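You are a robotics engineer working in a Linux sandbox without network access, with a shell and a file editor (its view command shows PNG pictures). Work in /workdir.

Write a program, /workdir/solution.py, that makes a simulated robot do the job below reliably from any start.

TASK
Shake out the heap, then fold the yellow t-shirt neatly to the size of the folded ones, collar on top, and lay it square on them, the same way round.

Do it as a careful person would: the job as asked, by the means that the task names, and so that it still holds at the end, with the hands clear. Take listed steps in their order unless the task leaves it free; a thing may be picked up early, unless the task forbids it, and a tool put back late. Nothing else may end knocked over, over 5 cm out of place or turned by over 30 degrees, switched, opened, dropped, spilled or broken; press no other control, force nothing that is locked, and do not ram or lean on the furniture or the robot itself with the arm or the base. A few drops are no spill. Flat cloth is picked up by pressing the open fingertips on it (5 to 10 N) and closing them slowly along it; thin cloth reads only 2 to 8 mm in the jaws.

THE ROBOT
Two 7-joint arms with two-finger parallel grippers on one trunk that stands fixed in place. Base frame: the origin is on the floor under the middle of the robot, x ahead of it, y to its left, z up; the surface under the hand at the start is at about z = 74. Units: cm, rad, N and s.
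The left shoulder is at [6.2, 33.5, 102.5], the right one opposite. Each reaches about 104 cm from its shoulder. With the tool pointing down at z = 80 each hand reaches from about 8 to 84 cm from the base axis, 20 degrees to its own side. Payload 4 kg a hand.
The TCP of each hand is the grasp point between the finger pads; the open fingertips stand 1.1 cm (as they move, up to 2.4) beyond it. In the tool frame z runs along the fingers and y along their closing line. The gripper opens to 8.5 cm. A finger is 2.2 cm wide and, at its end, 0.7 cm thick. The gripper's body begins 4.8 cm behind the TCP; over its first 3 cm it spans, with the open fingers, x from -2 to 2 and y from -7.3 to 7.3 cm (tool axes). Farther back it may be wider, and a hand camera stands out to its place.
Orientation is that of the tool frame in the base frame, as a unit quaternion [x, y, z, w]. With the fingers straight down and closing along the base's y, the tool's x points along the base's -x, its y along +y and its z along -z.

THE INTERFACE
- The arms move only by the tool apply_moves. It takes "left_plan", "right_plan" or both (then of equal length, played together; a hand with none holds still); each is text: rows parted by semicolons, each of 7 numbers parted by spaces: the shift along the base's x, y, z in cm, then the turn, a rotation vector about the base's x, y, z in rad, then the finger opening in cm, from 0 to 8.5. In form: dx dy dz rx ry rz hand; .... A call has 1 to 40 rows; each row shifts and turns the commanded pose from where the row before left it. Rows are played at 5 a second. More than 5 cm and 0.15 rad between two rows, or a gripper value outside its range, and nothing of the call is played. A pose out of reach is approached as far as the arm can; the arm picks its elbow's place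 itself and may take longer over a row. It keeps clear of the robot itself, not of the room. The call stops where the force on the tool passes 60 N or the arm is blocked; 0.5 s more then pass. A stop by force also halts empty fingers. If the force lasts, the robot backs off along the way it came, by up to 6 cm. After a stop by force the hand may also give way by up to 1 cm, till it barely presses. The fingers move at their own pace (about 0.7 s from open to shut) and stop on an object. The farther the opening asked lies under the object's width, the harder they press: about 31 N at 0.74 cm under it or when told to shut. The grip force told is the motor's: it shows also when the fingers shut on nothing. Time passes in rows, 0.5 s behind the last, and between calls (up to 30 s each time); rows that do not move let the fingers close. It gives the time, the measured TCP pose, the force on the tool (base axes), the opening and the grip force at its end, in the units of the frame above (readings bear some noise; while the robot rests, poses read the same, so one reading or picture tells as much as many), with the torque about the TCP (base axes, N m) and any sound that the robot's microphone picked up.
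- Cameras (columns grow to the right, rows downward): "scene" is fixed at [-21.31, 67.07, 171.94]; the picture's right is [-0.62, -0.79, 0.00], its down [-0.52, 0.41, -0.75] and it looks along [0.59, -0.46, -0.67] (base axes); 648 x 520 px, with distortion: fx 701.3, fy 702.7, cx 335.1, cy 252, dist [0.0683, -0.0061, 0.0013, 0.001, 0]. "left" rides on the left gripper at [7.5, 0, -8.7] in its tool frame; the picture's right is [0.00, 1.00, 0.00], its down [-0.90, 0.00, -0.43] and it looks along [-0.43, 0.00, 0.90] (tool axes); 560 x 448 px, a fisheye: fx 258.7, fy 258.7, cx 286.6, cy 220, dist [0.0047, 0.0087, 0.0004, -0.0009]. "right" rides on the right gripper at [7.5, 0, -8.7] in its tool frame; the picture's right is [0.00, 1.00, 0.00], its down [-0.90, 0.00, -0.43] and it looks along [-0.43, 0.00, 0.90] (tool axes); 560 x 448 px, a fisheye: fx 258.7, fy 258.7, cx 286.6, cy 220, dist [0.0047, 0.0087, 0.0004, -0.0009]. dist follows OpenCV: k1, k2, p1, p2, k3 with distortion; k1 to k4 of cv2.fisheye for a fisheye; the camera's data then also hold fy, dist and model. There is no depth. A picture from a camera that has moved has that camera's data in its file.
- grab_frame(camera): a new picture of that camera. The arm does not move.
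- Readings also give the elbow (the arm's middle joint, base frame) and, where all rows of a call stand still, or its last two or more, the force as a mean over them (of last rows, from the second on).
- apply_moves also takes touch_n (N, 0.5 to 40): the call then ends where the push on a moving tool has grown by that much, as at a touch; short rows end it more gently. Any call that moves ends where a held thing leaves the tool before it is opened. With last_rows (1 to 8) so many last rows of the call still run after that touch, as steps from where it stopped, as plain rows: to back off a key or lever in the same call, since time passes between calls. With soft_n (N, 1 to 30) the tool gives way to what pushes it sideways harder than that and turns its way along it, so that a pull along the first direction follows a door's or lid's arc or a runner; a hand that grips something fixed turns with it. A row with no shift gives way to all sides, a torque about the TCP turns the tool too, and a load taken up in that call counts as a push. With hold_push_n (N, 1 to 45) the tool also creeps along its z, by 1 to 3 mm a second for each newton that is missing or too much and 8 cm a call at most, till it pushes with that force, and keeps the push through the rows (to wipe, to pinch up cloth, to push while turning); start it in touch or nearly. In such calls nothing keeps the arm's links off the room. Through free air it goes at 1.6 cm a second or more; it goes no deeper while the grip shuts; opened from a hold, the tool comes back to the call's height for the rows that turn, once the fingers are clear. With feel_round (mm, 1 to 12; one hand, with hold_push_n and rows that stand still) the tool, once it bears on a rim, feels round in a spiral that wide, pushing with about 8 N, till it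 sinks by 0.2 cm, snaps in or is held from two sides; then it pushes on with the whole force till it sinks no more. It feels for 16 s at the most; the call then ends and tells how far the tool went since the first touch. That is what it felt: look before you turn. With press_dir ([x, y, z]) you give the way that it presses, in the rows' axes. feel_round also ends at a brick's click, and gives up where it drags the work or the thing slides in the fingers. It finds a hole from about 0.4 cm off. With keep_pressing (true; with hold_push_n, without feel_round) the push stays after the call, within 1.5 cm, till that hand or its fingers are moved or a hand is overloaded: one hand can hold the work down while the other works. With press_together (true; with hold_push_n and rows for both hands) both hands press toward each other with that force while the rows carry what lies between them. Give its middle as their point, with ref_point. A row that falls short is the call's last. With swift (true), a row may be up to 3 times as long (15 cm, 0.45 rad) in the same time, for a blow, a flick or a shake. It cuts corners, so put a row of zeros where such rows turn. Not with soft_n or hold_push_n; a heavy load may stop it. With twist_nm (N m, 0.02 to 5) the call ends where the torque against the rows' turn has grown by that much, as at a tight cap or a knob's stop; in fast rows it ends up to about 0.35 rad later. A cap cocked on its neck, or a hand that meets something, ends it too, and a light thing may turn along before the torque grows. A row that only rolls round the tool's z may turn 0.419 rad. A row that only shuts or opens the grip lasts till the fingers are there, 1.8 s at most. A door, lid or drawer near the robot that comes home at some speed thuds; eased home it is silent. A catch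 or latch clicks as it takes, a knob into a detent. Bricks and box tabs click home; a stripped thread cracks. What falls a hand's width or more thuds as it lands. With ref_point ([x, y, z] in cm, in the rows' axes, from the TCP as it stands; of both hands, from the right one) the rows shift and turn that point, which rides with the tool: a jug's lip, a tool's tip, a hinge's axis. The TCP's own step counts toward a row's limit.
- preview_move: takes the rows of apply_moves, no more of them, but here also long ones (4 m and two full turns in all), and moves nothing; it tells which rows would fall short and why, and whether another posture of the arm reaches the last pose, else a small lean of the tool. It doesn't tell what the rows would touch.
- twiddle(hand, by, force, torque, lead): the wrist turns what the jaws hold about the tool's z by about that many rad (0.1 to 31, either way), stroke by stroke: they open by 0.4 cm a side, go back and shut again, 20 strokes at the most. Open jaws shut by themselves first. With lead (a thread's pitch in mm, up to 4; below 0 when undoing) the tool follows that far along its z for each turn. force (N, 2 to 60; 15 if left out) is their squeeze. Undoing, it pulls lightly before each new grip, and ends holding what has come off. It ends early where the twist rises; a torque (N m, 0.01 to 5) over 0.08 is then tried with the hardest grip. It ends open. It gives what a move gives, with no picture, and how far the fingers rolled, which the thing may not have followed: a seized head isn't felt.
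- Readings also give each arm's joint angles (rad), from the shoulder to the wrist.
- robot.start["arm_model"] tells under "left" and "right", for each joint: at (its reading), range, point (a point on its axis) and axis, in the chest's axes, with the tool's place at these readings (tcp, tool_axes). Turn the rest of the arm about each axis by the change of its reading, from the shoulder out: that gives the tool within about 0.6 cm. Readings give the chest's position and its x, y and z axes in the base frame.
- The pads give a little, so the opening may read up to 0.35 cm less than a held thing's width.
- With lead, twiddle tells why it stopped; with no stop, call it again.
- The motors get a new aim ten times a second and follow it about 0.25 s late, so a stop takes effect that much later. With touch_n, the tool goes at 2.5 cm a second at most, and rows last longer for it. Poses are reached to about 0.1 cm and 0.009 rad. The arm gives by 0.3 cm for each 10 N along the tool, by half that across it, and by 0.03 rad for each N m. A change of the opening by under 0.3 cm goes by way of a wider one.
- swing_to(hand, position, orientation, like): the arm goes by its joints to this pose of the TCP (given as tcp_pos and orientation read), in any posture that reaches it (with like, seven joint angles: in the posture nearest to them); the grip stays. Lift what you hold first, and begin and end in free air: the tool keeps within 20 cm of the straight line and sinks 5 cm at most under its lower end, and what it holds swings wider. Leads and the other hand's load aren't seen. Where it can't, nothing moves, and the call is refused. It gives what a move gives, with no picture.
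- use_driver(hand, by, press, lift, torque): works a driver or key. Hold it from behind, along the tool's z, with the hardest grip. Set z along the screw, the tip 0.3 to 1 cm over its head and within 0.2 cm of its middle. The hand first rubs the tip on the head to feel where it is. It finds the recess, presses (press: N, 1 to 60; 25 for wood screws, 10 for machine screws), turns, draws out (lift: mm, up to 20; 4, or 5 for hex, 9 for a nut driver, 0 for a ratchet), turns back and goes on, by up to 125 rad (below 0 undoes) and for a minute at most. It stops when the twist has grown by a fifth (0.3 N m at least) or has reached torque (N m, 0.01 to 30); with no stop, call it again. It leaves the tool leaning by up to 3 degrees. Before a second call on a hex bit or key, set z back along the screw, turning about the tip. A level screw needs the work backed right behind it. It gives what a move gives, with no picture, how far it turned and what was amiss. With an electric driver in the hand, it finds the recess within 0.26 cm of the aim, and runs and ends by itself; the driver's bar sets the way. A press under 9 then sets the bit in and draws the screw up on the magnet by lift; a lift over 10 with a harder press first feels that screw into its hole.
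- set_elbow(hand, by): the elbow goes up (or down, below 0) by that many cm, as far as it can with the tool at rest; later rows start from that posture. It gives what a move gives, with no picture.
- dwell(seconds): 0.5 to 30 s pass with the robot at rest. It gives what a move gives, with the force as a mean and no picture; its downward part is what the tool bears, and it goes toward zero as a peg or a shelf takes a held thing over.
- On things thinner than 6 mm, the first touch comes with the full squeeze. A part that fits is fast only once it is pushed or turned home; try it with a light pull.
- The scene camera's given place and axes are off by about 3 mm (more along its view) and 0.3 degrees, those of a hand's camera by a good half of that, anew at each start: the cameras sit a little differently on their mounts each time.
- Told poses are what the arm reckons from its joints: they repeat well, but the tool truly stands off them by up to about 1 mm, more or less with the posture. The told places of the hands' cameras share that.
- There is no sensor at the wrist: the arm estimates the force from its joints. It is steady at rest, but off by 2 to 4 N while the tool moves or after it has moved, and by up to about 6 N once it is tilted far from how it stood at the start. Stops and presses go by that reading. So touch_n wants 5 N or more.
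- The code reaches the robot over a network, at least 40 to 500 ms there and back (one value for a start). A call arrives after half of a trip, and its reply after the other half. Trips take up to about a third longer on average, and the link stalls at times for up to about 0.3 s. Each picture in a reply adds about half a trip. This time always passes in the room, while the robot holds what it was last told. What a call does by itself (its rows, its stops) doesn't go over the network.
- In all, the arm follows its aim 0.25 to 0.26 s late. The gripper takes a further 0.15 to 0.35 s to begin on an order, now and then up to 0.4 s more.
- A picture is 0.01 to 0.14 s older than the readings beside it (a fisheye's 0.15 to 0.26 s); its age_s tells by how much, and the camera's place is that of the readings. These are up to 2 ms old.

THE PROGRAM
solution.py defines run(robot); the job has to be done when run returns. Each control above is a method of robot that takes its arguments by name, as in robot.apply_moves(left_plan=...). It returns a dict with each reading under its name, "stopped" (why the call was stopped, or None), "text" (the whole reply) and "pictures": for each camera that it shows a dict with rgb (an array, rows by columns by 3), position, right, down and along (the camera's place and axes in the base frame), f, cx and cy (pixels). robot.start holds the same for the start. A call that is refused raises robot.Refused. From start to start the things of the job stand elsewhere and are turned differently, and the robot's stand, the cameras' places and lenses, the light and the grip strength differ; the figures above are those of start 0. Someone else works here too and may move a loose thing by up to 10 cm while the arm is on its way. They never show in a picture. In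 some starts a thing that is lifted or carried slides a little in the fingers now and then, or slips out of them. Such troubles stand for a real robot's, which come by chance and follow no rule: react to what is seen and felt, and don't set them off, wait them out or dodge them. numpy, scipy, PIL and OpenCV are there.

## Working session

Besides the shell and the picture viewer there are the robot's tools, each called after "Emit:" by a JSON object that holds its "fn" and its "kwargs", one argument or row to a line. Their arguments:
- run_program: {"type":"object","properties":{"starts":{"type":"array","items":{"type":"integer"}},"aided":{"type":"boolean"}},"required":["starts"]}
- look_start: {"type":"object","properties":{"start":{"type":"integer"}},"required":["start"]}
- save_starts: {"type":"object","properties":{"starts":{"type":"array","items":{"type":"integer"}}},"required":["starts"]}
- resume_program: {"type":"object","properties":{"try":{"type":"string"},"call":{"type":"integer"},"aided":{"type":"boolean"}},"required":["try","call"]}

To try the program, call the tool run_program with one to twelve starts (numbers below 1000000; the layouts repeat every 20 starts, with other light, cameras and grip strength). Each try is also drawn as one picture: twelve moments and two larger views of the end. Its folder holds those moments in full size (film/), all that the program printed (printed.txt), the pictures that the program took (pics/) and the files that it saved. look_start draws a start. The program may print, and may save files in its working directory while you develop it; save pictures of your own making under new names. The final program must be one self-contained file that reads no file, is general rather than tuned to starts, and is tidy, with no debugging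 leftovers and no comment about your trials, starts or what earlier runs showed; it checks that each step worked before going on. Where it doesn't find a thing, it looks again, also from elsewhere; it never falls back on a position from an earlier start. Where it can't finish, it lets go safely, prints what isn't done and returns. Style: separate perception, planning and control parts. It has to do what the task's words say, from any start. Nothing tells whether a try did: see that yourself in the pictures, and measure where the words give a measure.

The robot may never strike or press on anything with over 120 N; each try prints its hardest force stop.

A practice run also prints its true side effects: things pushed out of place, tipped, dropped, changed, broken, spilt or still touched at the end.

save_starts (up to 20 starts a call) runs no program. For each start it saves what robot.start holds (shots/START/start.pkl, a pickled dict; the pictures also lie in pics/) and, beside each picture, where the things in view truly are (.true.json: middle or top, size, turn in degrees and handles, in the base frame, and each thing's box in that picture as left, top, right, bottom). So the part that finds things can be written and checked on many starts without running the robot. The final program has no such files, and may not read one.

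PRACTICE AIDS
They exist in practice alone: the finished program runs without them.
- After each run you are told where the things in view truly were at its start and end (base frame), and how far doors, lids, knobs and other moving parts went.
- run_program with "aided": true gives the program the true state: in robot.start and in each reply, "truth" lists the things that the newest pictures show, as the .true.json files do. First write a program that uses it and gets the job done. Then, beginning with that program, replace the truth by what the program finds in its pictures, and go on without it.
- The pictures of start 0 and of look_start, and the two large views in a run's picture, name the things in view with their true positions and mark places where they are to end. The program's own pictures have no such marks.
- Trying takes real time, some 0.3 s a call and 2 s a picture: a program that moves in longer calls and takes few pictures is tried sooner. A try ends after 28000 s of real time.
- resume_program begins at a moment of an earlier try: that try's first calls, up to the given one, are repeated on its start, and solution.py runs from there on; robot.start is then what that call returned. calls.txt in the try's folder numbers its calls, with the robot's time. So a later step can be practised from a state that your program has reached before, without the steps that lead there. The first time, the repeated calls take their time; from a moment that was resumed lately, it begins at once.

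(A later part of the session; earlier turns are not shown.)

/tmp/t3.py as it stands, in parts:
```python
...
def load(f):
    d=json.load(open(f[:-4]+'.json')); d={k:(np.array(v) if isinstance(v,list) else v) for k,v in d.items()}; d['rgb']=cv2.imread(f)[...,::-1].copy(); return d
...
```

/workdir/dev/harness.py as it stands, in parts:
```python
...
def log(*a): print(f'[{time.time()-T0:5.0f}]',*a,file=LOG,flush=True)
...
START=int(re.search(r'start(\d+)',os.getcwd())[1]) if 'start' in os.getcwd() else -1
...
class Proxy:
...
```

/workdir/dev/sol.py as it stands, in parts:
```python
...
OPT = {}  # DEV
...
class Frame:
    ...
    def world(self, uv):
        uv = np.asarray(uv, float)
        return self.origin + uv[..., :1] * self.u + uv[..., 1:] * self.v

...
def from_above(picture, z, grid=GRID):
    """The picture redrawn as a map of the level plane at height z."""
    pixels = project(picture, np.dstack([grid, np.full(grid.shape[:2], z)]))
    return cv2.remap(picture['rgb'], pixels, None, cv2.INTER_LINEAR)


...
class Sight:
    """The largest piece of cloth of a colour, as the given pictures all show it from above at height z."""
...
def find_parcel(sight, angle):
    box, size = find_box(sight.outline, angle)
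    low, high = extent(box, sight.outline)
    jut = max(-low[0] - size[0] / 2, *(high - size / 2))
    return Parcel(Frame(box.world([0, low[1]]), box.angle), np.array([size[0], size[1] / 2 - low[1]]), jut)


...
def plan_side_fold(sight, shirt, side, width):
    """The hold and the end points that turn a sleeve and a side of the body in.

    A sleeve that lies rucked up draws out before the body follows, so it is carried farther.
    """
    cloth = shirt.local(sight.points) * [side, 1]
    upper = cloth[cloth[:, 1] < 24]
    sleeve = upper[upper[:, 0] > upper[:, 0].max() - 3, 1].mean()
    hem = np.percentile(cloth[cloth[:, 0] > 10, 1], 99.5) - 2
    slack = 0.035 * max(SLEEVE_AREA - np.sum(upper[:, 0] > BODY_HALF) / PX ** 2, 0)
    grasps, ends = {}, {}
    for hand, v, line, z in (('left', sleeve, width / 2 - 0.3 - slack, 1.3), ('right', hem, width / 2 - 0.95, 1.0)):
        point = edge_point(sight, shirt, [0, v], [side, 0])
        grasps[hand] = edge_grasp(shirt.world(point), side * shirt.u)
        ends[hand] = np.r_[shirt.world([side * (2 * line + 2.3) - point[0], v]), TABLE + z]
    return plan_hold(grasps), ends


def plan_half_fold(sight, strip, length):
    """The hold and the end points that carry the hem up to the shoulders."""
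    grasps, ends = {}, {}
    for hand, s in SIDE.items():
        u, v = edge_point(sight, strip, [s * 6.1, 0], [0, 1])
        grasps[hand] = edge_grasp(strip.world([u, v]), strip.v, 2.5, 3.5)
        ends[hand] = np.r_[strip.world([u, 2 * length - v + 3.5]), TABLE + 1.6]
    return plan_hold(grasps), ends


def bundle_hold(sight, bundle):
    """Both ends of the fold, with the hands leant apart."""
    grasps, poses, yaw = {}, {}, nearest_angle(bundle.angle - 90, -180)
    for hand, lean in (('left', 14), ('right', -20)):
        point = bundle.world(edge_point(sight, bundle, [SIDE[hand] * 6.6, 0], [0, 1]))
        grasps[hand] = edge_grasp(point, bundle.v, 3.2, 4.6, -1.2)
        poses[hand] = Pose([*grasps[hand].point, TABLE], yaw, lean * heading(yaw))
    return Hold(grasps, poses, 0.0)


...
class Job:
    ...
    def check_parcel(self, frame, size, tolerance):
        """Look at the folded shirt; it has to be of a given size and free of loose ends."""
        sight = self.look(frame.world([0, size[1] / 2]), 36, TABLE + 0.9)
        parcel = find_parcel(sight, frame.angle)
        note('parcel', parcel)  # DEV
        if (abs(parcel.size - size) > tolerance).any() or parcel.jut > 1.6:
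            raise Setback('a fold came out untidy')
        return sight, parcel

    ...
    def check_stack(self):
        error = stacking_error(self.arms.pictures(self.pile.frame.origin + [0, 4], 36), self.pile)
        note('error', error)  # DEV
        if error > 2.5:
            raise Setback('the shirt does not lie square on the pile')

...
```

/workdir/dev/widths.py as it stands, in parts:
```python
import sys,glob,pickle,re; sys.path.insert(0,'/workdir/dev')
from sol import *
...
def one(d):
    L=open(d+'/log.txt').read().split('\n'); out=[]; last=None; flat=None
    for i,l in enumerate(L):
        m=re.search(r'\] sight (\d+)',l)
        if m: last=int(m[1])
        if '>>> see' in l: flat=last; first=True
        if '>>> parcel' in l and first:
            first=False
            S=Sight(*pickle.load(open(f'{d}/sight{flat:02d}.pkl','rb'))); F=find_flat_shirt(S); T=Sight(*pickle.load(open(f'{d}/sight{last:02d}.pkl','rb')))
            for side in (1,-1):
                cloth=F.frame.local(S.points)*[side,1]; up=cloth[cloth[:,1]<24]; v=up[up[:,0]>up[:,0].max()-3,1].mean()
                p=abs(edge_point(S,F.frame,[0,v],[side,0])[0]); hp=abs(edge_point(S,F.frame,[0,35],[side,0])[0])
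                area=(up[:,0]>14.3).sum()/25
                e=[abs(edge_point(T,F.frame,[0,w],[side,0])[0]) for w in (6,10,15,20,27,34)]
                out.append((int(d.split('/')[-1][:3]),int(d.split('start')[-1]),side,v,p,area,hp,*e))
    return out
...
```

View /tmp/a.png

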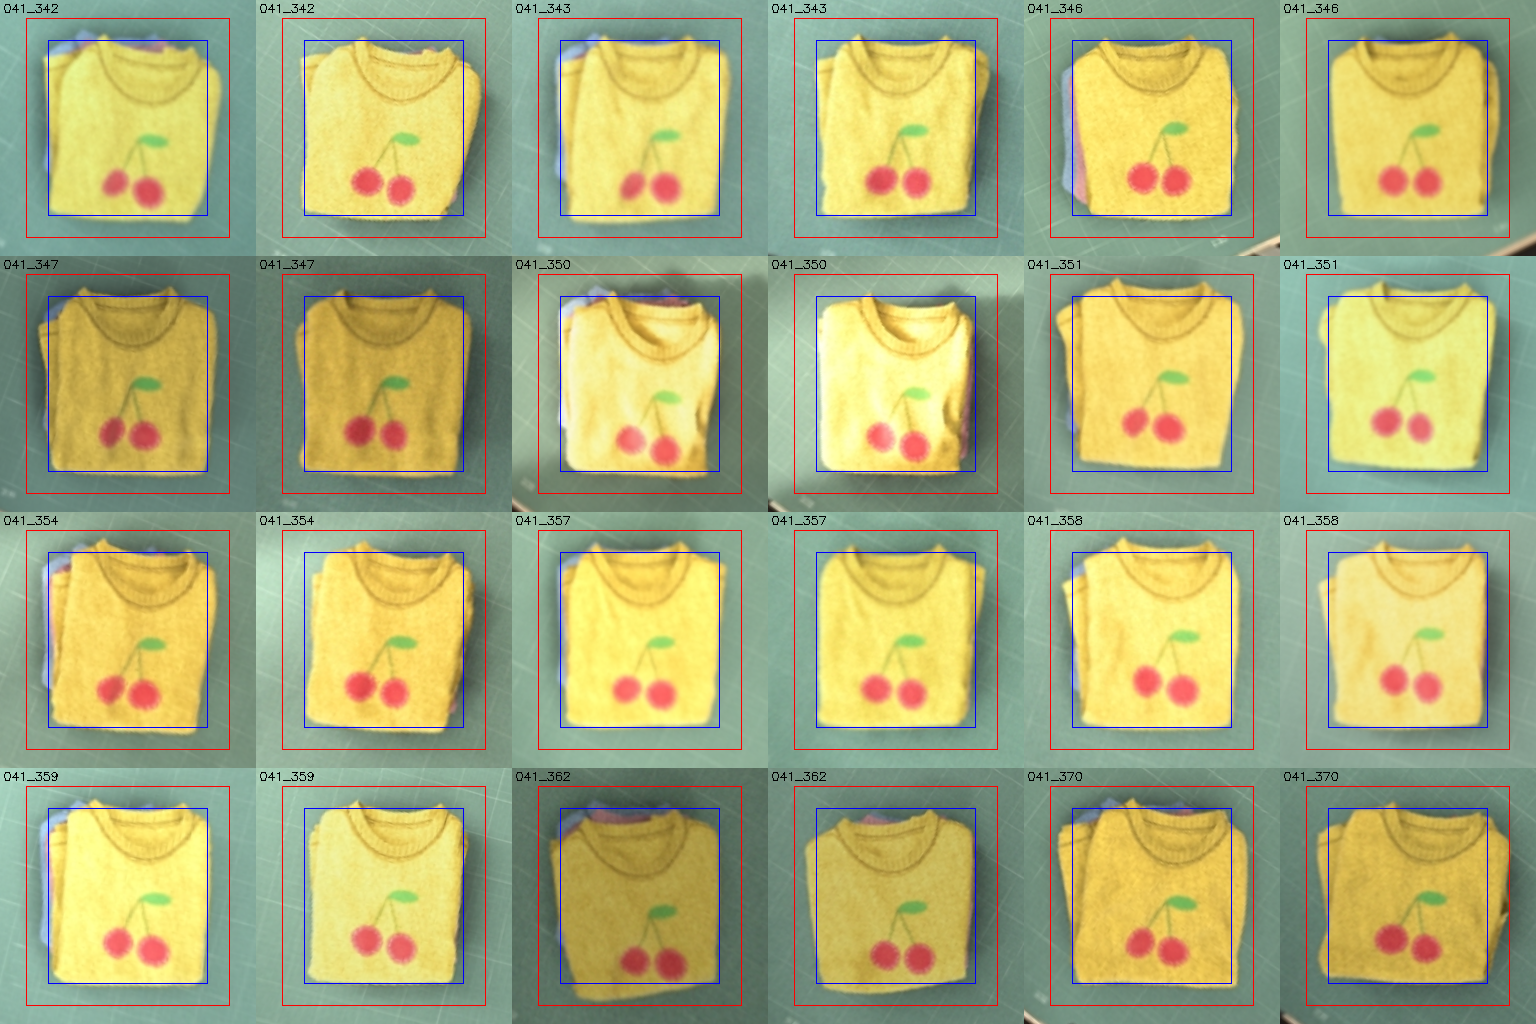

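```bash
cd /workdir; grep -l "   truth" runs/*/log.txt | tail -30 | tr '\n' ' '; echo; grep -n -E "sight|>>> (parcel|error)|fold_over" runs/041_start370/log.txt | tail -32 | cut -c1-260; python3 - <<'EOF'
import sys,glob,pickle,re; sys.path.insert(0,'/workdir/dev')
from sol import *
ims=[]
for s in (370,351,347,342,343,359):
    L=open(f'runs/041_start{s}/log.txt').read().split('\n'); ps=[]
    for a,b in zip(L,L[1:]):
        if '>>> parcel' in b: ps.append(int(a.split()[-1]))
    row=[]
    for n,(v0,v1) in ((ps[-2],(-2,41)),(ps[-1],(-2,22))):
        P,z=pickle.load(open(f'runs/041_start{s}/sight{n:02d}.pkl','rb')); k=10
        S=Sight(P,z); F=find_parcel(S,-90).frame
        v,u=np.mgrid[v0:v1:1/k,-12.5:12.5:1/k]
        row.append(from_above(P[0],z,F.world(np.dstack([u,v])))[...,::-1])
    im=np.vstack(row).copy(); cv2.putText(im,str(s),(3,14),0,.5,(0,0,0),1); ims.append(im)
cv2.imwrite('/tmp/c.png',np.hstack(ims))
EOF
```

```text
runs/006_start9/log.txt runs/007_start12/log.txt runs/007_start19/log.txt runs/007_start26/log.txt runs/007_start32/log.txt runs/007_start39/log.txt runs/007_start46/log.txt runs/007_start52/log.txt runs/007_start59/log.txt runs/007_start66/log.txt runs/007_start72/log.txt runs/007_start79/log.txt runs/008_start19/log.txt runs/009_start19/log.txt runs/010_start19/log.txt runs/011_start19/log.txt runs/012_start19/log.txt runs/013_start19/log.txt runs/016_start0/log.txt runs/016_start1/log.txt runs/016_start11/log.txt runs/016_start12/log.txt runs/016_start2/log.txt runs/016_start3/log.txt runs/016_start4/log.txt runs/016_start5/log.txt runs/016_start6/log.txt runs/016_start7/log.txt runs/016_start8/log.txt runs/016_start9/log.txt 
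201:[ 1824] sight 16
218:[ 1910] sight 17
233:[ 1981] sight 18
235:[ 1983] #208 t=387.3 pinch/fold_over l:[64.4 25.1 87. ] y-269 ln[ 0 -1] F[ 1  0 -3] o3.04 g0 e[ 37  36 131] q-0.1,0.8,-0.4,1.2 r:[60.4  0.2 87.1] y-89 ln[0 1] F[0 0 0] o3.0 g0 e[ 42 -26 122] q0.2,1.1,-1.0,0.6 
236:[ 1988] #209 t=389.4 pinch/fold_over l:[64.4 25.  74.3] y-270 ln[ 0 -1] F[1 0 3] o3.04 g0 e[ 41  36 126] q-0.1,1.0,-0.4,1.2 r:[60.5  0.1 74.1] y-89 ln[0 1] F[-1  2  3] o3.0 g1 e[ 45 -26 117] q0.2,1.2,-1.0,0.6 
237:[ 1993] #210 t=390.8 pinch/fold_over/fold l:[64.4 25.  74.2] y-270 ln[ 0 -1] F[0 0 7] o3.08 g2 e[ 41  36 126] q-0.1,1.0,-0.4,1.2 r:[60.5  0.1 74.1] y-89 ln[0 1] F[-2  1  7] o3.04 g1 e[ 45 -26 117] q0.2,1.2,-1.0,0.6 
238:[ 2000] #211 t=392.6 pinch/fold_over/fold l:[63.6 24.9 74.3] y-270 ln[0 0] F[0 0 7] o0.27 g9 e[ 40  36 126] q-0.1,1.0,-0.4,1.2 r:[59.7  0.2 74.2] y-89 ln[0 1] F[1 2 6] o0.39 g5 e[ 45 -26 117] q0.2,1.2,-1.0,0.5 
239:[ 2010] #212 t=395.1 tighten/pinch/fold_over/fold l:[63.6 25.  74.4] y-270 ln[0 0] F[1 0 0] o0.23 g24 e[ 40  36 126] q-0.1,1.0,-0.4,1.2 r:[59.6  0.2 74.3] y-89 ln[0 1] F[1 1 0] o0.23 g24 e[ 45 -26 117] q0.2,1.2,-1.0,0.5 
240:[ 2020] #213 t=398.0 fold_over l:[47.6 24.8 74.7] y-270 ln[ 0 -2] F[0 2 0] o0.23 g24 e[ 33  36 134] q-0.1,0.7,-0.4,1.0 r:[51.  -0.  74.6] y-89 ln[-1  1] F[-1  1  2] o0.23 g24 e[ 43 -28 121] q0.2,1.1,-1.0,0.3 
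241:[ 2025] #214 t=399.2 let_go/fold_over/fold l:[47.5 24.8 74.8] y-270 ln[ 0 -2] F[ 0  1 -2] o3.04 g0 e[ 33  36 134] q-0.1,0.7,-0.4,1.0 r:[51.  -0.1 74.7] y-89 ln[-1  1] F[0 0 0] o3.04 g0 e[ 43 -28 121] q0.1,1.1,-1.0,0.3 
242:[ 2028] #215 t=400.5 let_go/fold_over/fold l:[46.1 24.7 85.9] y-270 ln[ 1 -2] F[ 1  0 -2] o3.04 g0 e[ 25  37 140] q-0.2,0.5,-0.5,1.1 r:[49.5 -0.1 85.7] y-89 ln[-1  2] F[0 1 0] o3.04 g0 e[ 40 -30 127] q0.1,1.0,-1.1,0.4 
243:[ 2031] #216 t=402.6 pinch/fold_over l:[29.  26.1 87.2] y-269 ln[-1 19] F[ 0  0 -3] o3.04 g0 e[ 17  31 143] q0.3,0.3,-0.5,0.5 r:[33.3  0.4 87.2] y-89 ln[ 0 16] F[0 1 0] o3.04 g0 e[ 33 -36 134] q-0.1,0.7,-1.2,0.1 
244:[ 2033] #217 t=403.9 pinch/fold_over l:[28.9 26.  74.5] y-269 ln[-1 20] F[ 0  1 -1] o3.04 g0 e[ 29  22 136] q0.5,0.6,-0.3,0.1 r:[33.2  0.2 74.4] y-89 ln[ 0 16] F[-1  1  1] o3.04 g0 e[ 37 -29 131] q0.2,0.8,-0.8,-0.2 
245:[ 2037] #218 t=405.3 pinch/fold_over/fold l:[29.  26.1 74.4] y-269 ln[ 0 19] F[ 0 -1  3] o3.08 g0 e[ 28  22 136] q0.5,0.6,-0.3,0.1 r:[33.1  0.3 74.3] y-89 ln[ 0 16] F[-2 -1  7] o3.08 g0 e[ 37 -28 131] q0.2,0.8,-0.8,-0.3 
246:[ 2041] #219 t=406.6 pinch/fold_over/fold l:[29.8 26.1 74.5] y-269 ln[ 0 20] F[-5 -1 10] o0.23 g24 e[ 29  23 136] q0.5,0.6,-0.3,0.1 r:[33.9  0.4 74.4] y-89 ln[ 0 16] F[-3  0  6] o0.2 g24 e[ 38 -30 130] q0.1,0.9,-0.8,-0.2 
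247:[ 2052] #220 t=410.0 fold_over l:[45.6 26.3 75. ] y-269 ln[0 0] F[-1  0  0] o0.23 g24 e[ 33  39 134] q-0.2,0.7,-0.5,0.8 r:[42.9  0.3 74.7] y-89 ln[0 0] F[-1  2  3] o0.2 g24 e[ 40 -26 126] q0.2,1.0,-0.9,0.1 
248:[ 2056] #221 t=411.2 let_go/fold_over/fold l:[45.6 26.4 75.2] y-269 ln[0 0] F[-1 -1  0] o3.0 g0 e[ 33  39 134] q-0.2,0.7,-0.5,0.8 r:[42.9  0.2 74.8] y-89 ln[0 0] F[-1  1  0] o3.0 g0 e[ 40 -26 126] q0.2,1.0,-0.9,0.1 
249:[ 2061] #222 t=413.3 let_go/fold_over/fold l:[47.1 26.4 86.1] y-269 ln[0 0] F[0 0 0] o3.04 g0 e[ 26  41 138] q-0.3,0.6,-0.7,1.0 r:[44.4  0.4 85.9] y-89 ln[0 0] F[0 0 0] o3.0 g0 e[ 37 -28 130] q0.2,0.9,-1.0,0.3 
251:[ 2064] sight 19
252:[ 2064] >>> parcel Parcel(frame=Frame(origin=array([46., 36.]), angle=np.float64(271.7383262133431)), size=array([17.7, 39. ]), jut=np.float64(0.5577082611979414))
253:[ 2065] #226 t=418.4 pinch/fold_over l:[53.4 -2.6 87.4] y-178 ln[-16  -1] F[ 1  1 -2] o3.55 g0 e[ 38  16 124] q0.5,1.0,-0.2,-0.6 r:[41.  -2.4 87.1] y-178 ln[17  0] F[-1  2  0] o3.51 g0 e[ 20 -22 141] q0.7,0.4,-0.3,-1.3 
254:[ 2068] #227 t=419.9 pinch/fold_over l:[53.2 -2.5 74.4] y-178 ln[-17   0] F[-1  1  4] o3.59 g1 e[ 40  15 119] q0.5,1.2,-0.1,-0.6 r:[41.1 -2.3 74.4] y-178 ln[17  1] F[-2  1  3] o3.51 g0 e[ 23 -13 135] q0.9,0.7,0.0,-1.6 
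255:[ 2072] #228 t=421.3 pinch/fold_over/fold l:[53.2 -2.6 74.4] y-178 ln[-17   0] F[-1  1  7] o3.59 g1 e[ 40  15 119] q0.5,1.2,-0.1,-0.6 r:[41.1 -2.2 74.3] y-178 ln[17  1] F[-2  1  8] o3.59 g1 e[ 23 -13 135] q0.9,0.7,0.0,-1.6 
256:[ 2079] #229 t=422.6 pinch/fold_over/fold l:[53.2 -1.8 74.5] y-178 ln[-16  -1] F[ 1 -1  5] o0.27 g23 e[ 40  16 120] q0.5,1.1,-0.1,-0.6 r:[41.1 -1.4 74.5] y-178 ln[17  1] F[-2  1  6] o0.23 g24 e[ 23 -12 135] q0.9,0.7,0.0,-1.6 
257:[ 2100] #230 t=427.3 fold_over l:[51.9 34.3 75.1] y-178 ln[-12  -9] F[2 2 1] o0.27 g24 e[ 37  40 130] q-0.2,0.9,-0.1,0.1 r:[39.9 33.2 75.4] y-178 ln[15 18] F[-2  1  1] o0.23 g23 e[ 25  -2 124] q1.0,1.0,-0.2,-1.5 
258:[ 2106] #231 t=428.5 let_go/fold_over/fold l:[51.9 34.3 75.1] y-178 ln[-12  -9] F[ 1  1 -2] o2.96 g0 e[ 37  40 130] q-0.2,0.9,-0.1,0.1 r:[39.9 33.2 75.6] y-178 ln[15 18] F[-1  1  0] o2.96 g0 e[ 25  -2 124] q1.0,1.0,-0.2,-1.5 
259:[ 2113] #232 t=429.8 let_go/fold_over/fold l:[51.8 35.8 86.2] y-178 ln[-12  -9] F[ 1  1 -4] o2.96 g0 e[ 32  40 135] q-0.2,0.7,-0.1,0.1 r:[39.9 34.6 86.5] y-178 ln[15 18] F[-3  1  1] o3.04 g0 e[ 24  -4 127] q1.0,0.9,-0.3,-1.4 
261:[ 2117] sight 20
262:[ 2117] >>> parcel Parcel(frame=Frame(origin=array([46.2, 38. ]), angle=np.float64(271.2383262133431)), size=array([18.5, 20.7]), jut=np.float64(0.3577149557127459))
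264:[ 2120] sight 21
275:[ 2209] sight 22
276:[ 2209] >>> error 3.454316251812241
```

View /tmp/c.png

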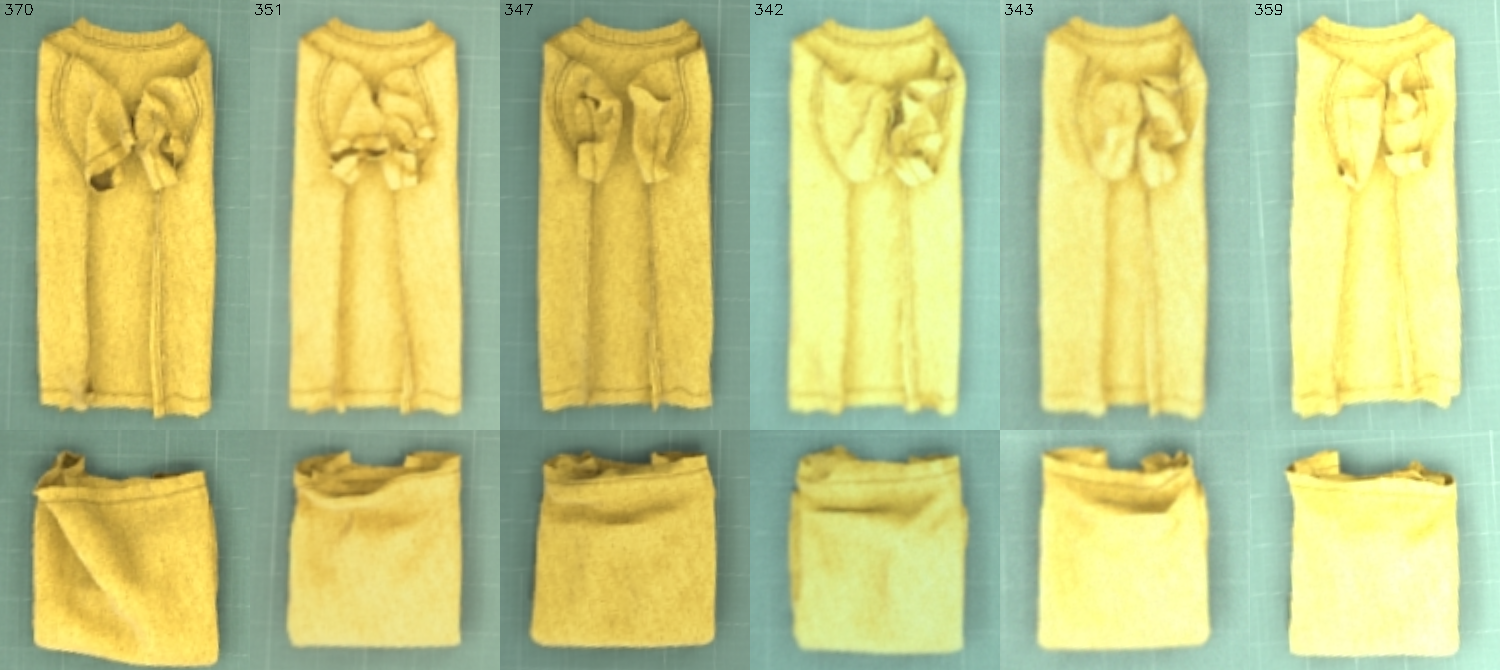

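```bash
cd /workdir; for s in 351 347; do grep -n -E "sight|>>> (pile|parcel|error)|pinch/take_bundle |pinch/fold_over " runs/041_start$s/log.txt | tail -17 | cut -c1-110; echo; done; cat runs/041_start351/calls.txt | sed -n 68,86p; grep -h "   truth" runs/016_start3/log.txt | tail -4 | cut -c1-400
```

```text
56:[  544] #49 t=103.7 pinch/fold_over l:[63.7 25.9 74.2] y-269 ln[0 0] F[0 0 4] o3.05 g0 e[ 40  35 127] q-0.0
62:[  611] #55 t=113.8 pinch/fold_over l:[27.7 25.1 87.3] y-270 ln[ 0 21] F[0 1 2] o2.97 g0 e[ 16  29 143] q0.
63:[  616] #56 t=115.3 pinch/fold_over l:[27.5 25.2 74.5] y-270 ln[ 0 21] F[0 3 5] o2.97 g0 e[ 27  20 136] q0.
70:[  686] sight 5
71:[  686] >>> parcel Parcel(frame=Frame(origin=array([45.4, 35.8]), angle=np.float64(271.8568134973097)), siz
72:[  690] #65 t=132.0 pinch/fold_over l:[52.8 -2.1 87.4] y-178 ln[-17  -1] F[-1  3 -1] o3.51 g0 e[ 37  16 125
73:[  695] #66 t=133.8 pinch/fold_over l:[52.8 -2.1 74.4] y-178 ln[-17   0] F[1 3 4] o3.56 g0 e[ 39  14 120] q
80:[  793] sight 6
81:[  793] >>> parcel Parcel(frame=Frame(origin=array([45.4, 35.9]), angle=np.float64(272.8568134973097)), siz
83:[  797] sight 7
84:[  798] >>> pile (Frame(origin=array([ 44.5, -25.8]), angle=np.float64(-162.28427287342726)), array([17.9, 
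85:[  801] #78 t=156.5 pinch/take_bundle l:[52.9 17.6 87. ] y-177 ln[-14  -1] F[ 0  2 -1] o4.59 g0 e[ 35  29 1
86:[  807] #79 t=158.1 pinch/take_bundle l:[52.9 18.  74.4] y-177 ln[-14   0] F[-1  2  6] o4.64 g1 e[ 39  28 1
96:[ 1130] sight 8
97:[ 1130] >>> error 2.368210643021456
103:[ 1242] sight 9
104:[ 1242] >>> error 2.315290604757088

89:[  956] #76 t=151.5 pinch/fold_over l:[63.5 25.1 74.4] y-270 ln[0 0] F[-2  2  5] o3.0 g1 e[ 40  34 127] q-0
95:[ 1044] #82 t=161.4 pinch/fold_over l:[28.6 25.4 87.3] y-270 ln[ 0 20] F[0 0 0] o3.05 g0 e[ 16  30 143] q0.
96:[ 1049] #83 t=162.7 pinch/fold_over l:[28.6 25.4 74.6] y-270 ln[ 0 20] F[-2  1  6] o3.05 g0 e[ 27  21 137] 
103:[ 1113] sight 7
104:[ 1113] >>> parcel Parcel(frame=Frame(origin=array([45.6, 35.8]), angle=np.float64(270.7597182371325)), si
105:[ 1115] #92 t=175.0 pinch/fold_over l:[52.3 -2.3 87.3] y-179 ln[-17   0] F[-1  2  0] o3.55 g0 e[ 37  16 12
106:[ 1120] #93 t=176.3 pinch/fold_over l:[52.3 -2.  74.5] y-179 ln[-17   0] F[-2  1  4] o3.55 g0 e[ 39  14 12
113:[ 1205] sight 8
114:[ 1205] >>> parcel Parcel(frame=Frame(origin=array([45.5, 35. ]), angle=np.float64(271.7597182371325)), si
116:[ 1211] sight 9
117:[ 1211] >>> pile (Frame(origin=array([ 43.2, -29.7]), angle=np.float64(-160.8945764825006)), array([17.7, 
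118:[ 1215] #105 t=194.1 pinch/take_bundle l:[52.8 17.1 87.1] y-178 ln[-14  -1] F[-2  2 -1] o4.65 g0 e[ 35  29
119:[ 1223] #106 t=195.5 pinch/take_bundle l:[52.6 17.2 74.6] y-178 ln[-14   0] F[-3  3  9] o4.67 g1 e[ 39  28
127:[ 1381] sight 10
128:[ 1381] >>> error 2.0355604460256274
134:[ 1465] sight 11
135:[ 1465] >>> error 2.2826046817628693

68 137.0 s apply_moves
69 141.8 s apply_moves
70 143.9 s apply_moves
71 145.5 s apply_moves
72 147.9 s apply_moves
73 148.2 s grab_frame
74 148.7 s grab_frame
75 151.9 s apply_moves
76 152.2 s grab_frame
77 152.7 s grab_frame
78 156.5 s apply_moves
79 158.1 s apply_moves
80 159.7 s apply_moves
81 161.8 s apply_moves
82 169.0 s apply_moves
83 171.5 s apply_moves
84 177.5 s apply_moves
85 180.7 s apply_moves
86 182.1 s apply_moves
[ 1148]    truth [34.7, 17.7, 75.4] 78.5 [[27.4, 33.9, 75.3], [28.1, -1.0, 76.8], [45.2, 11.9, 75.6], [44.4, 30.9, 75.6]] [[35.2, 6.6, 74.2], [36.1, 7.5, 74.7], [40.5, 13.3, 74.1], [29.6, 34.3, 75.3]] [46.1, 28.7, 75.5]
[ 1279]    truth [31.9, 19.3, 75.4] 79.1 [[24.7, 3.4, 75.1], [30.1, -1.2, 75.7], [44.5, 24.2, 74.3], [25.3, 35.0, 74.5]] [[29.2, 8.9, 78.7], [25.5, 8.5, 74.2], [42.4, 27.8, 75.8], [43.7, 25.2, 75.4]] [24.2, 33.0, 74.2]
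[ 1421]    truth [33.4, 20.7, 75.3] 78.4 [[24.6, 33.4, 74.5], [27.2, 0.1, 74.6], [35.5, 3.6, 74.2], [44.7, 31.4, 76.1]] [[34.2, 5.9, 74.2], [39.0, 8.1, 74.6], [25.5, 34.2, 74.3], [29.2, 33.7, 77.6]] [44.9, 28.4, 76.3]
[ 1532]    truth [31.8, 20.2, 75.4] 78.8 [[23.0, 4.6, 74.2], [29.6, -0.7, 74.2], [44.6, 26.6, 75.3], [26.6, 36.7, 76.0]] [[32.3, 10.7, 76.9], [22.3, 10.3, 74.2], [44.6, 26.6, 75.3], [40.8, 27.5, 75.3]] [28.4, 33.4, 78.4]
```

```bash
cd /workdir; python3 dev/widths.py 041; python3 - <<'EOF'
s=open('dev/sol.py').read()
def rep(a,b):
    global s
    assert s.count(a)==1,(a,s.count(a)); s=s.replace(a,b)
rep("width / 2 - 0.3 - slack","width / 2 - OPT.get('sh', 0.3) - slack")
rep("width / 2 - 0.95","width / 2 - OPT.get('hem', 0.95)")
rep("SIDE[hand] * 6.6, 0]","SIDE[hand] * OPT.get('gb', 6.6), 0]")
rep("[s * 6.1, 0]","[s * OPT.get('gh', 6.1), 0]")
rep("if (abs(parcel.size - size) > tolerance).any() or parcel.jut > 1.6:","if (abs(parcel.size - size) > np.add(tolerance, OPT.get('lax', 0))).any() or parcel.jut > 1.6 + OPT.get('lax', 0):")
rep("if error > 2.5:","if error > 2.5 + OPT.get('lax', 0):")
open('dev/sol.py','w').write(s)
EOF
cat > solution.py <<'EOF'
import sys; sys.path.insert(0,'/workdir/dev')
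from harness import *
def run(robot):
    v=(START//20)%3
    sol.OPT.update(steps=12,attempts=1,lax=3,**[dict(hem=1.5,sh=0.3,gh=5.6),dict(hem=2.0,sh=0.3,gh=5.4),dict(hem=1.6,sh=0.7,gh=5.6)][v]); log('VARIANT',v,sol.OPT); sol.run(Proxy(robot))
EOF
```

```text
[[ 41.  359.    1.   11.   16.9  28.   14.7   7.9   7.9   7.8   8.1   8.3   8.5]
 [ 41.  342.    1.   10.6  17.2  26.6  14.2   8.9   8.6   8.3   8.6   8.6   8.5]
 [ 41.  354.    1.   11.   17.2  36.7  14.6   8.3   8.4   8.2   8.5   8.6   8.6]
 [ 41.  343.    1.   11.5  17.5  35.   14.1   8.4   8.3   8.1   8.2   8.4   8.3]
 [ 41.  354.    1.   11.1  17.5  41.6  14.6   8.1   8.3   8.3   8.5   9.    9. ]
 [ 41.  350.    1.   10.2  17.5  28.   14.7   8.    7.9   7.8   8.1   8.1   8.1]
 [ 41.  351.    1.   10.   17.8  30.4  14.3   7.2   7.4   7.6   8.    8.3   8.5]
 [ 41.  347.    1.   10.8  18.   45.8  14.4   8.2   8.4   8.1   8.3   8.7   8.7]
 [ 41.  362.    1.   11.3  18.1  33.8  14.4   8.4   8.4   8.1   8.1   8.3   8.2]
 [ 41.  370.    1.   11.3  18.6  41.6  14.3   8.4   8.6   8.7   9.    9.2   8.9]
 [ 41.  346.    1.   11.4  18.7  41.   14.    8.7   8.2   7.8   7.8   7.9   7.8]
 [ 41.  357.    1.   10.9  18.7  44.6  14.2   7.7   8.    8.3   8.7   8.8   8.6]
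 [ 41.  358.    1.   11.1  18.9  46.   14.2   8.4   8.4   8.4   8.8   9.1   9.1]
 [ 41.  370.    1.   12.4  20.2  46.8  14.1   9.5   9.1   8.4   8.5   8.8   8.7]]
[[ 41.  350.   -1.   14.5  14.    0.   13.9   7.6   7.7   7.6   7.7   8.1   8. ]
 [ 41.  358.   -1.   12.   16.5  26.   14.2   8.1   8.4   8.2   8.    8.5   8.4]
 [ 41.  342.   -1.    9.3  17.2  24.6  14.6   8.6   8.6   8.6   8.5   8.4   8.6]
 [ 41.  362.   -1.    9.2  17.4  26.2  14.6   8.8   8.7   8.5   8.5   8.3   8. ]
 [ 41.  343.   -1.    8.9  17.6  28.   14.1   7.8   8.    8.1   8.2   8.1   8. ]
 [ 41.  370.   -1.    9.2  17.7  30.2  14.1   8.3   8.3   8.2   8.3   8.4   8.5]
 [ 41.  346.   -1.   10.1  17.9  40.6  14.2   7.9   8.1   8.2   8.3   8.7   8.2]
 [ 41.  370.   -1.    9.8  18.2  34.6  14.4   9.2   9.2   9.1   9.    8.9   8.5]
 [ 41.  347.   -1.   10.5  18.2  48.7  14.4   8.8   9.    9.1   9.1   9.1   8.8]
 [ 41.  357.   -1.   10.4  18.7  49.2  14.2   7.8   7.8   8.2   8.3   8.3   8.2]
 [ 41.  359.   -1.    9.5  19.4  44.2  13.8   7.8   7.9   8.1   8.2   8.2   8.3]
 [ 41.  351.   -1.   10.6  19.6  43.9  14.3   8.8   8.8   8.8   8.8   8.9   8.5]
 [ 41.  354.   -1.   11.2  22.4  74.9  14.6   8.1   8.    8.    8.1   8.6   8.2]
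 [ 41.  354.   -1.   10.6  22.7  76.2  14.4   8.5   8.5   8.7   8.3   8.8   8.4]]
```

Emit:
{"fn": "run_program", "kwargs": {
  "starts": [4,24,44,11,31,51,18,38,58,10,30,50],
  "aided": true
}}

```text
start 4: the program ran to its end; ended at 253 s after 124 calls; force stops 0; side effects: none; picture: runs/042_start4/film.png
truly, at the start (base frame, cm): yellow t-shirt middle [44.2, 14.8, 77.1], its own corners (two of the hem, then the upper outer ends) [[50.1, 15.0, 74.2], [49.3, 10.1, 74.1], [45.1, 5.3, 74.1], [41.7, 17.1, 74.1]], the middle of its top edge [45.9, 10.8, 77.6], 20% lying open; folded pink t-shirt middle [45.8, -22.7, 77.0], turned -81.0 degrees; folded blue t-shirt middle [46.3, -21.8, 75.0], turned -84.0 degrees
truly, at the end (base frame, cm): yellow t-shirt middle [45.9, -23.0, 79.1], its own corners (two of the hem, then the upper outer ends) [[52.0, -16.9, 78.8], [55.7, -28.0, 78.6], [52.6, -26.3, 78.9], [50.4, -18.9, 78.9]], the middle of its top edge [56.1, -21.9, 77.9], 30% lying open; folded blue t-shirt middle [46.3, -21.8, 75.0], turned -84.0 degrees
The shirt lies folded on the pile.

start 24: the program ran to its end; ended at 220 s after 109 calls; force stops 0; side effects: none; picture: runs/042_start24/film.png
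truly, at the start (base frame, cm): yellow t-shirt middle [44.2, 14.8, 77.1], its own corners (two of the hem, then the upper outer ends) [[50.1, 15.0, 74.2], [49.3, 10.1, 74.1], [45.1, 5.3, 74.1], [41.7, 17.1, 74.1]], the middle of its top edge [45.9, 10.8, 77.6], 20% lying open; folded pink t-shirt middle [45.8, -22.7, 77.0], turned -81.0 degrees; folded blue t-shirt middle [46.3, -21.8, 75.0], turned -84.0 degrees
truly, at the end (base frame, cm): yellow t-shirt middle [45.2, -22.7, 79.3], its own corners (two of the hem, then the upper outer ends) [[53.7, -15.6, 78.7], [54.0, -26.3, 79.0], [45.0, -28.1, 79.0], [48.3, -21.8, 78.6]], the middle of its top edge [55.3, -21.9, 78.2], 28% lying open; folded pink t-shirt middle [45.8, -22.7, 77.0], turned -81.0 degrees; folded blue t-shirt middle [46.3, -21.8, 75.0], turned -84.0 degrees
The shirt lies folded on the pile.

start 44: the program ran to its end; ended at 203 s after 95 calls; force stops 0; side effects: none; picture: runs/042_start44/film.png
truly, at the start (base frame, cm): yellow t-shirt middle [44.2, 14.8, 77.1], its own corners (two of the hem, then the upper outer ends) [[50.1, 15.0, 74.2], [49.3, 10.1, 74.1], [45.1, 5.3, 74.1], [41.7, 17.1, 74.1]], the middle of its top edge [46.0, 10.8, 77.6], 20% lying open; folded pink t-shirt middle [45.8, -22.8, 77.0], turned -81.0 degrees; folded blue t-shirt middle [46.3, -21.8, 75.0], turned -84.0 degrees
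truly, at the end (base frame, cm): yellow t-shirt middle [44.7, -22.9, 79.2], its own corners (two of the hem, then the upper outer ends) [[52.6, -16.3, 78.8], [55.0, -26.1, 78.9], [46.5, -24.5, 78.6], [44.6, -24.6, 80.3]], the middle of its top edge [54.8, -21.6, 78.3], 29% lying open; folded pink t-shirt middle [45.8, -22.8, 77.0], turned -81.0 degrees; folded blue t-shirt middle [46.3, -21.8, 75.0], turned -84.0 degrees
The shirt lies folded on the pile.

start 11: the program ran to its end; ended at 349 s after 168 calls; force stops 0; side effects: none; picture: runs/042_start11/film.png
truly, at the start (base frame, cm): yellow t-shirt middle [44.2, 14.8, 77.1], its own corners (two of the hem, then the upper outer ends) [[50.1, 15.0, 74.2], [49.3, 10.1, 74.1], [45.1, 5.3, 74.1], [41.7, 17.1, 74.1]], the middle of its top edge [46.0, 10.8, 77.6], 20% lying open; folded pink t-shirt middle [44.4, -25.9, 77.0], turned -72.0 degrees; folded blue t-shirt middle [44.7, -24.9, 75.0], turned -74.0 degrees
truly, at the end (base frame, cm): yellow t-shirt middle [43.5, -26.0, 79.1], its own corners (two of the hem, then the upper outer ends) [[50.6, -18.4, 79.0], [54.2, -28.7, 78.8], [48.8, -28.3, 79.2], [43.1, -25.2, 79.6]], the middle of its top edge [53.3, -23.8, 78.3], 29% lying open; folded pink t-shirt middle [44.4, -25.9, 77.0], turned -72.0 degrees; folded blue t-shirt middle [44.7, -24.9, 75.0], turned -74.0 degrees
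The shirt lies folded on the pile.

start 31: the program ran to its end; ended at 293 s after 133 calls; force stops 0; side effects: none; picture: runs/042_start31/film.png
truly, at the start (base frame, cm): yellow t-shirt middle [44.2, 14.8, 77.1], its own corners (two of the hem, then the upper outer ends) [[50.1, 15.0, 74.2], [49.3, 10.1, 74.1], [45.1, 5.3, 74.1], [41.7, 17.1, 74.1]], the middle of its top edge [46.0, 10.8, 77.6], 20% lying open; folded pink t-shirt middle [44.4, -25.9, 77.0], turned -72.0 degrees; folded blue t-shirt middle [44.7, -24.9, 75.0], turned -74.0 degrees
truly, at the end (base frame, cm): yellow t-shirt middle [43.5, -26.0, 79.2], its own corners (two of the hem, then the upper outer ends) [[49.4, -20.0, 79.1], [53.1, -26.1, 78.3], [50.6, -27.3, 79.7], [42.2, -23.8, 79.2]], the middle of its top edge [53.3, -22.1, 78.2], 30% lying open; folded pink t-shirt middle [44.4, -25.9, 77.0], turned -72.0 degrees; folded blue t-shirt middle [44.7, -24.9, 75.0], turned -74.0 degrees
The shirt lies folded on the pile.

start 51: the program ran to its end; ended at 197 s after 95 calls; force stops 0; side effects: none; picture: runs/042_start51/film.png
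truly, at the start (base frame, cm): yellow t-shirt middle [44.2, 14.8, 77.1], its own corners (two of the hem, then the upper outer ends) [[50.1, 15.0, 74.2], [49.3, 10.1, 74.1], [45.1, 5.3, 74.1], [41.7, 17.1, 74.1]], the middle of its top edge [45.9, 10.8, 77.6], 20% lying open; folded pink t-shirt middle [44.4, -25.9, 77.0], turned -72.0 degrees; folded blue t-shirt middle [44.7, -24.9, 75.0], turned -74.0 degrees
truly, at the end (base frame, cm): yellow t-shirt middle [43.9, -26.0, 79.1], its own corners (two of the hem, then the upper outer ends) [[49.1, -16.0, 79.4], [54.3, -28.4, 78.9], [48.0, -26.5, 78.9], [45.7, -27.0, 78.6]], the middle of its top edge [53.3, -22.6, 78.2], 32% lying open; folded pink t-shirt middle [44.4, -25.9, 77.0], turned -72.0 degrees; folded blue t-shirt middle [44.7, -24.9, 75.0], turned -74.0 degrees
The shirt lies folded on the pile.

start 18: the program ran to its end; ended at 335 s after 164 calls; force stops 0; side effects: none; picture: runs/042_start18/film.png
truly, at the start (base frame, cm): yellow t-shirt middle [44.2, 14.8, 77.1], its own corners (two of the hem, then the upper outer ends) [[50.1, 15.0, 74.2], [49.3, 10.1, 74.1], [45.1, 5.3, 74.1], [41.7, 17.1, 74.1]], the middle of its top edge [46.0, 10.8, 77.6], 20% lying open; folded pink t-shirt middle [46.2, -22.0, 77.0], turned -71.0 degrees; folded blue t-shirt middle [46.4, -21.0, 75.0], turned -73.0 degrees
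truly, at the end (base frame, cm): yellow t-shirt middle [45.6, -21.8, 79.2], its own corners (two of the hem, then the upper outer ends) [[53.1, -14.4, 78.7], [56.6, -23.1, 78.7], [46.2, -26.3, 79.0], [47.3, -16.4, 79.0]], the middle of its top edge [54.9, -19.3, 78.5], 27% lying open; folded pink t-shirt middle [46.2, -22.0, 77.0], turned -71.0 degrees; folded blue t-shirt middle [46.4, -21.0, 75.0], turned -73.0 degrees
The shirt lies folded on the pile.

start 38: the program ran to its end; ended at 190 s after 96 calls; force stops 0; side effects: none; picture: runs/042_start38/film.png
truly, at the start (base frame, cm): yellow t-shirt middle [44.2, 14.8, 77.1], its own corners (two of the hem, then the upper outer ends) [[50.1, 15.0, 74.2], [49.3, 10.1, 74.1], [45.1, 5.3, 74.1], [41.7, 17.1, 74.1]], the middle of its top edge [46.0, 10.8, 77.6], 20% lying open; folded pink t-shirt middle [46.2, -22.0, 77.0], turned -71.0 degrees; folded blue t-shirt middle [46.4, -21.0, 75.0], turned -73.0 degrees
truly, at the end (base frame, cm): yellow t-shirt middle [45.4, -21.6, 79.1], its own corners (two of the hem, then the upper outer ends) [[51.6, -14.0, 78.5], [55.9, -23.9, 78.9], [47.3, -23.7, 78.7], [47.5, -13.9, 79.2]], the middle of its top edge [55.1, -18.7, 78.2], 30% lying open; folded pink t-shirt middle [46.2, -22.0, 77.0], turned -71.0 degrees; folded blue t-shirt middle [46.4, -21.0, 75.0], turned -73.0 degrees
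The shirt lies folded on the pile.

start 58: the program ran to its end; ended at 203 s after 95 calls; force stops 0; side effects: none; picture: runs/042_start58/film.png
truly, at the start (base frame, cm): yellow t-shirt middle [44.2, 14.8, 77.1], its own corners (two of the hem, then the upper outer ends) [[50.1, 15.0, 74.2], [49.3, 10.1, 74.1], [45.1, 5.3, 74.1], [41.7, 17.1, 74.1]], the middle of its top edge [46.0, 10.8, 77.6], 20% lying open; folded pink t-shirt middle [46.2, -22.0, 77.0], turned -71.0 degrees; folded blue t-shirt middle [46.4, -21.0, 75.0], turned -73.0 degrees
truly, at the end (base frame, cm): yellow t-shirt middle [45.8, -22.4, 79.2], its own corners (two of the hem, then the upper outer ends) [[52.4, -15.3, 78.7], [56.1, -26.6, 78.9], [48.0, -23.2, 79.1], [46.9, -17.0, 79.0]], the middle of its top edge [55.6, -18.9, 78.1], 29% lying open; folded pink t-shirt middle [46.2, -22.0, 77.0], turned -71.0 degrees; folded blue t-shirt middle [46.4, -21.0, 75.0], turned -73.0 degrees
The shirt lies folded on the pile.

start 10: the program ran to its end; ended at 290 s after 137 calls; force stops 0; side effects: none; picture: runs/042_start10/film.png
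truly, at the start (base frame, cm): yellow t-shirt middle [45.2, 14.6, 77.4], its own corners (two of the hem, then the upper outer ends) [[54.8, 17.7, 74.3], [45.6, 18.1, 74.1], [38.3, 21.8, 74.4], [48.6, 5.1, 74.1]], the middle of its top edge [35.7, 10.6, 75.1], 23% lying open; folded pink t-shirt middle [43.9, -23.6, 77.0], turned -53.0 degrees; folded blue t-shirt middle [43.8, -23.4, 75.0], turned -55.0 degrees
truly, at the end (base frame, cm): yellow t-shirt middle [43.3, -23.6, 79.2], its own corners (two of the hem, then the upper outer ends) [[44.4, -12.2, 78.9], [52.6, -19.6, 78.4], [45.8, -19.8, 78.6], [40.7, -18.3, 79.4]], the middle of its top edge [52.2, -18.4, 78.4], 30% lying open; folded pink t-shirt middle [43.9, -23.6, 77.0], turned -53.0 degrees; folded blue t-shirt middle [43.8, -23.4, 75.0], turned -55.0 degrees
The shirt lies folded on the pile.

start 30: the program ran to its end; ended at 306 s after 139 calls; force stops 0; side effects: none; picture: runs/042_start30/film.png
truly, at the start (base frame, cm): yellow t-shirt middle [45.1, 14.6, 77.4], its own corners (two of the hem, then the upper outer ends) [[54.8, 17.8, 74.3], [45.6, 18.1, 74.1], [38.3, 21.8, 74.4], [48.6, 5.1, 74.1]], the middle of its top edge [35.7, 10.6, 75.1], 23% lying open; folded pink t-shirt middle [43.9, -23.6, 77.0], turned -53.0 degrees; folded blue t-shirt middle [43.8, -23.3, 75.0], turned -55.0 degrees
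truly, at the end (base frame, cm): yellow t-shirt middle [42.6, -23.7, 79.3], its own corners (two of the hem, then the upper outer ends) [[45.5, -14.8, 79.1], [52.5, -22.5, 78.3], [46.8, -19.3, 79.9], [43.0, -23.4, 79.9]], the middle of its top edge [49.8, -16.4, 78.2], 29% lying open; folded pink t-shirt middle [43.9, -23.6, 77.0], turned -53.0 degrees; folded blue t-shirt middle [43.8, -23.3, 75.0], turned -55.0 degrees
The shirt lies folded on the pile.

start 50: the program ran to its end; ended at 351 s after 147 calls; force stops 0; side effects: none; picture: runs/042_start50/film.png
truly, at the start (base frame, cm): yellow t-shirt middle [45.1, 14.6, 77.4], its own corners (two of the hem, then the upper outer ends) [[54.8, 17.8, 74.3], [45.6, 18.1, 74.1], [38.3, 21.8, 74.4], [48.6, 5.1, 74.1]], the middle of its top edge [35.7, 10.6, 75.1], 23% lying open; folded pink t-shirt middle [43.9, -23.6, 77.0], turned -53.0 degrees; folded blue t-shirt middle [43.8, -23.3, 75.0], turned -55.0 degrees
truly, at the end (base frame, cm): yellow t-shirt middle [43.6, -24.1, 79.2], its own corners (two of the hem, then the upper outer ends) [[48.3, -15.7, 78.6], [54.2, -22.6, 78.6], [44.3, -19.3, 79.0], [44.3, -24.0, 79.0]], the middle of its top edge [50.5, -17.0, 78.2], 28% lying open; folded pink t-shirt middle [43.9, -23.6, 77.0], turned -53.0 degrees; folded blue t-shirt middle [43.8, -23.3, 75.0], turned -55.0 degrees
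The shirt lies folded on the pile.
```

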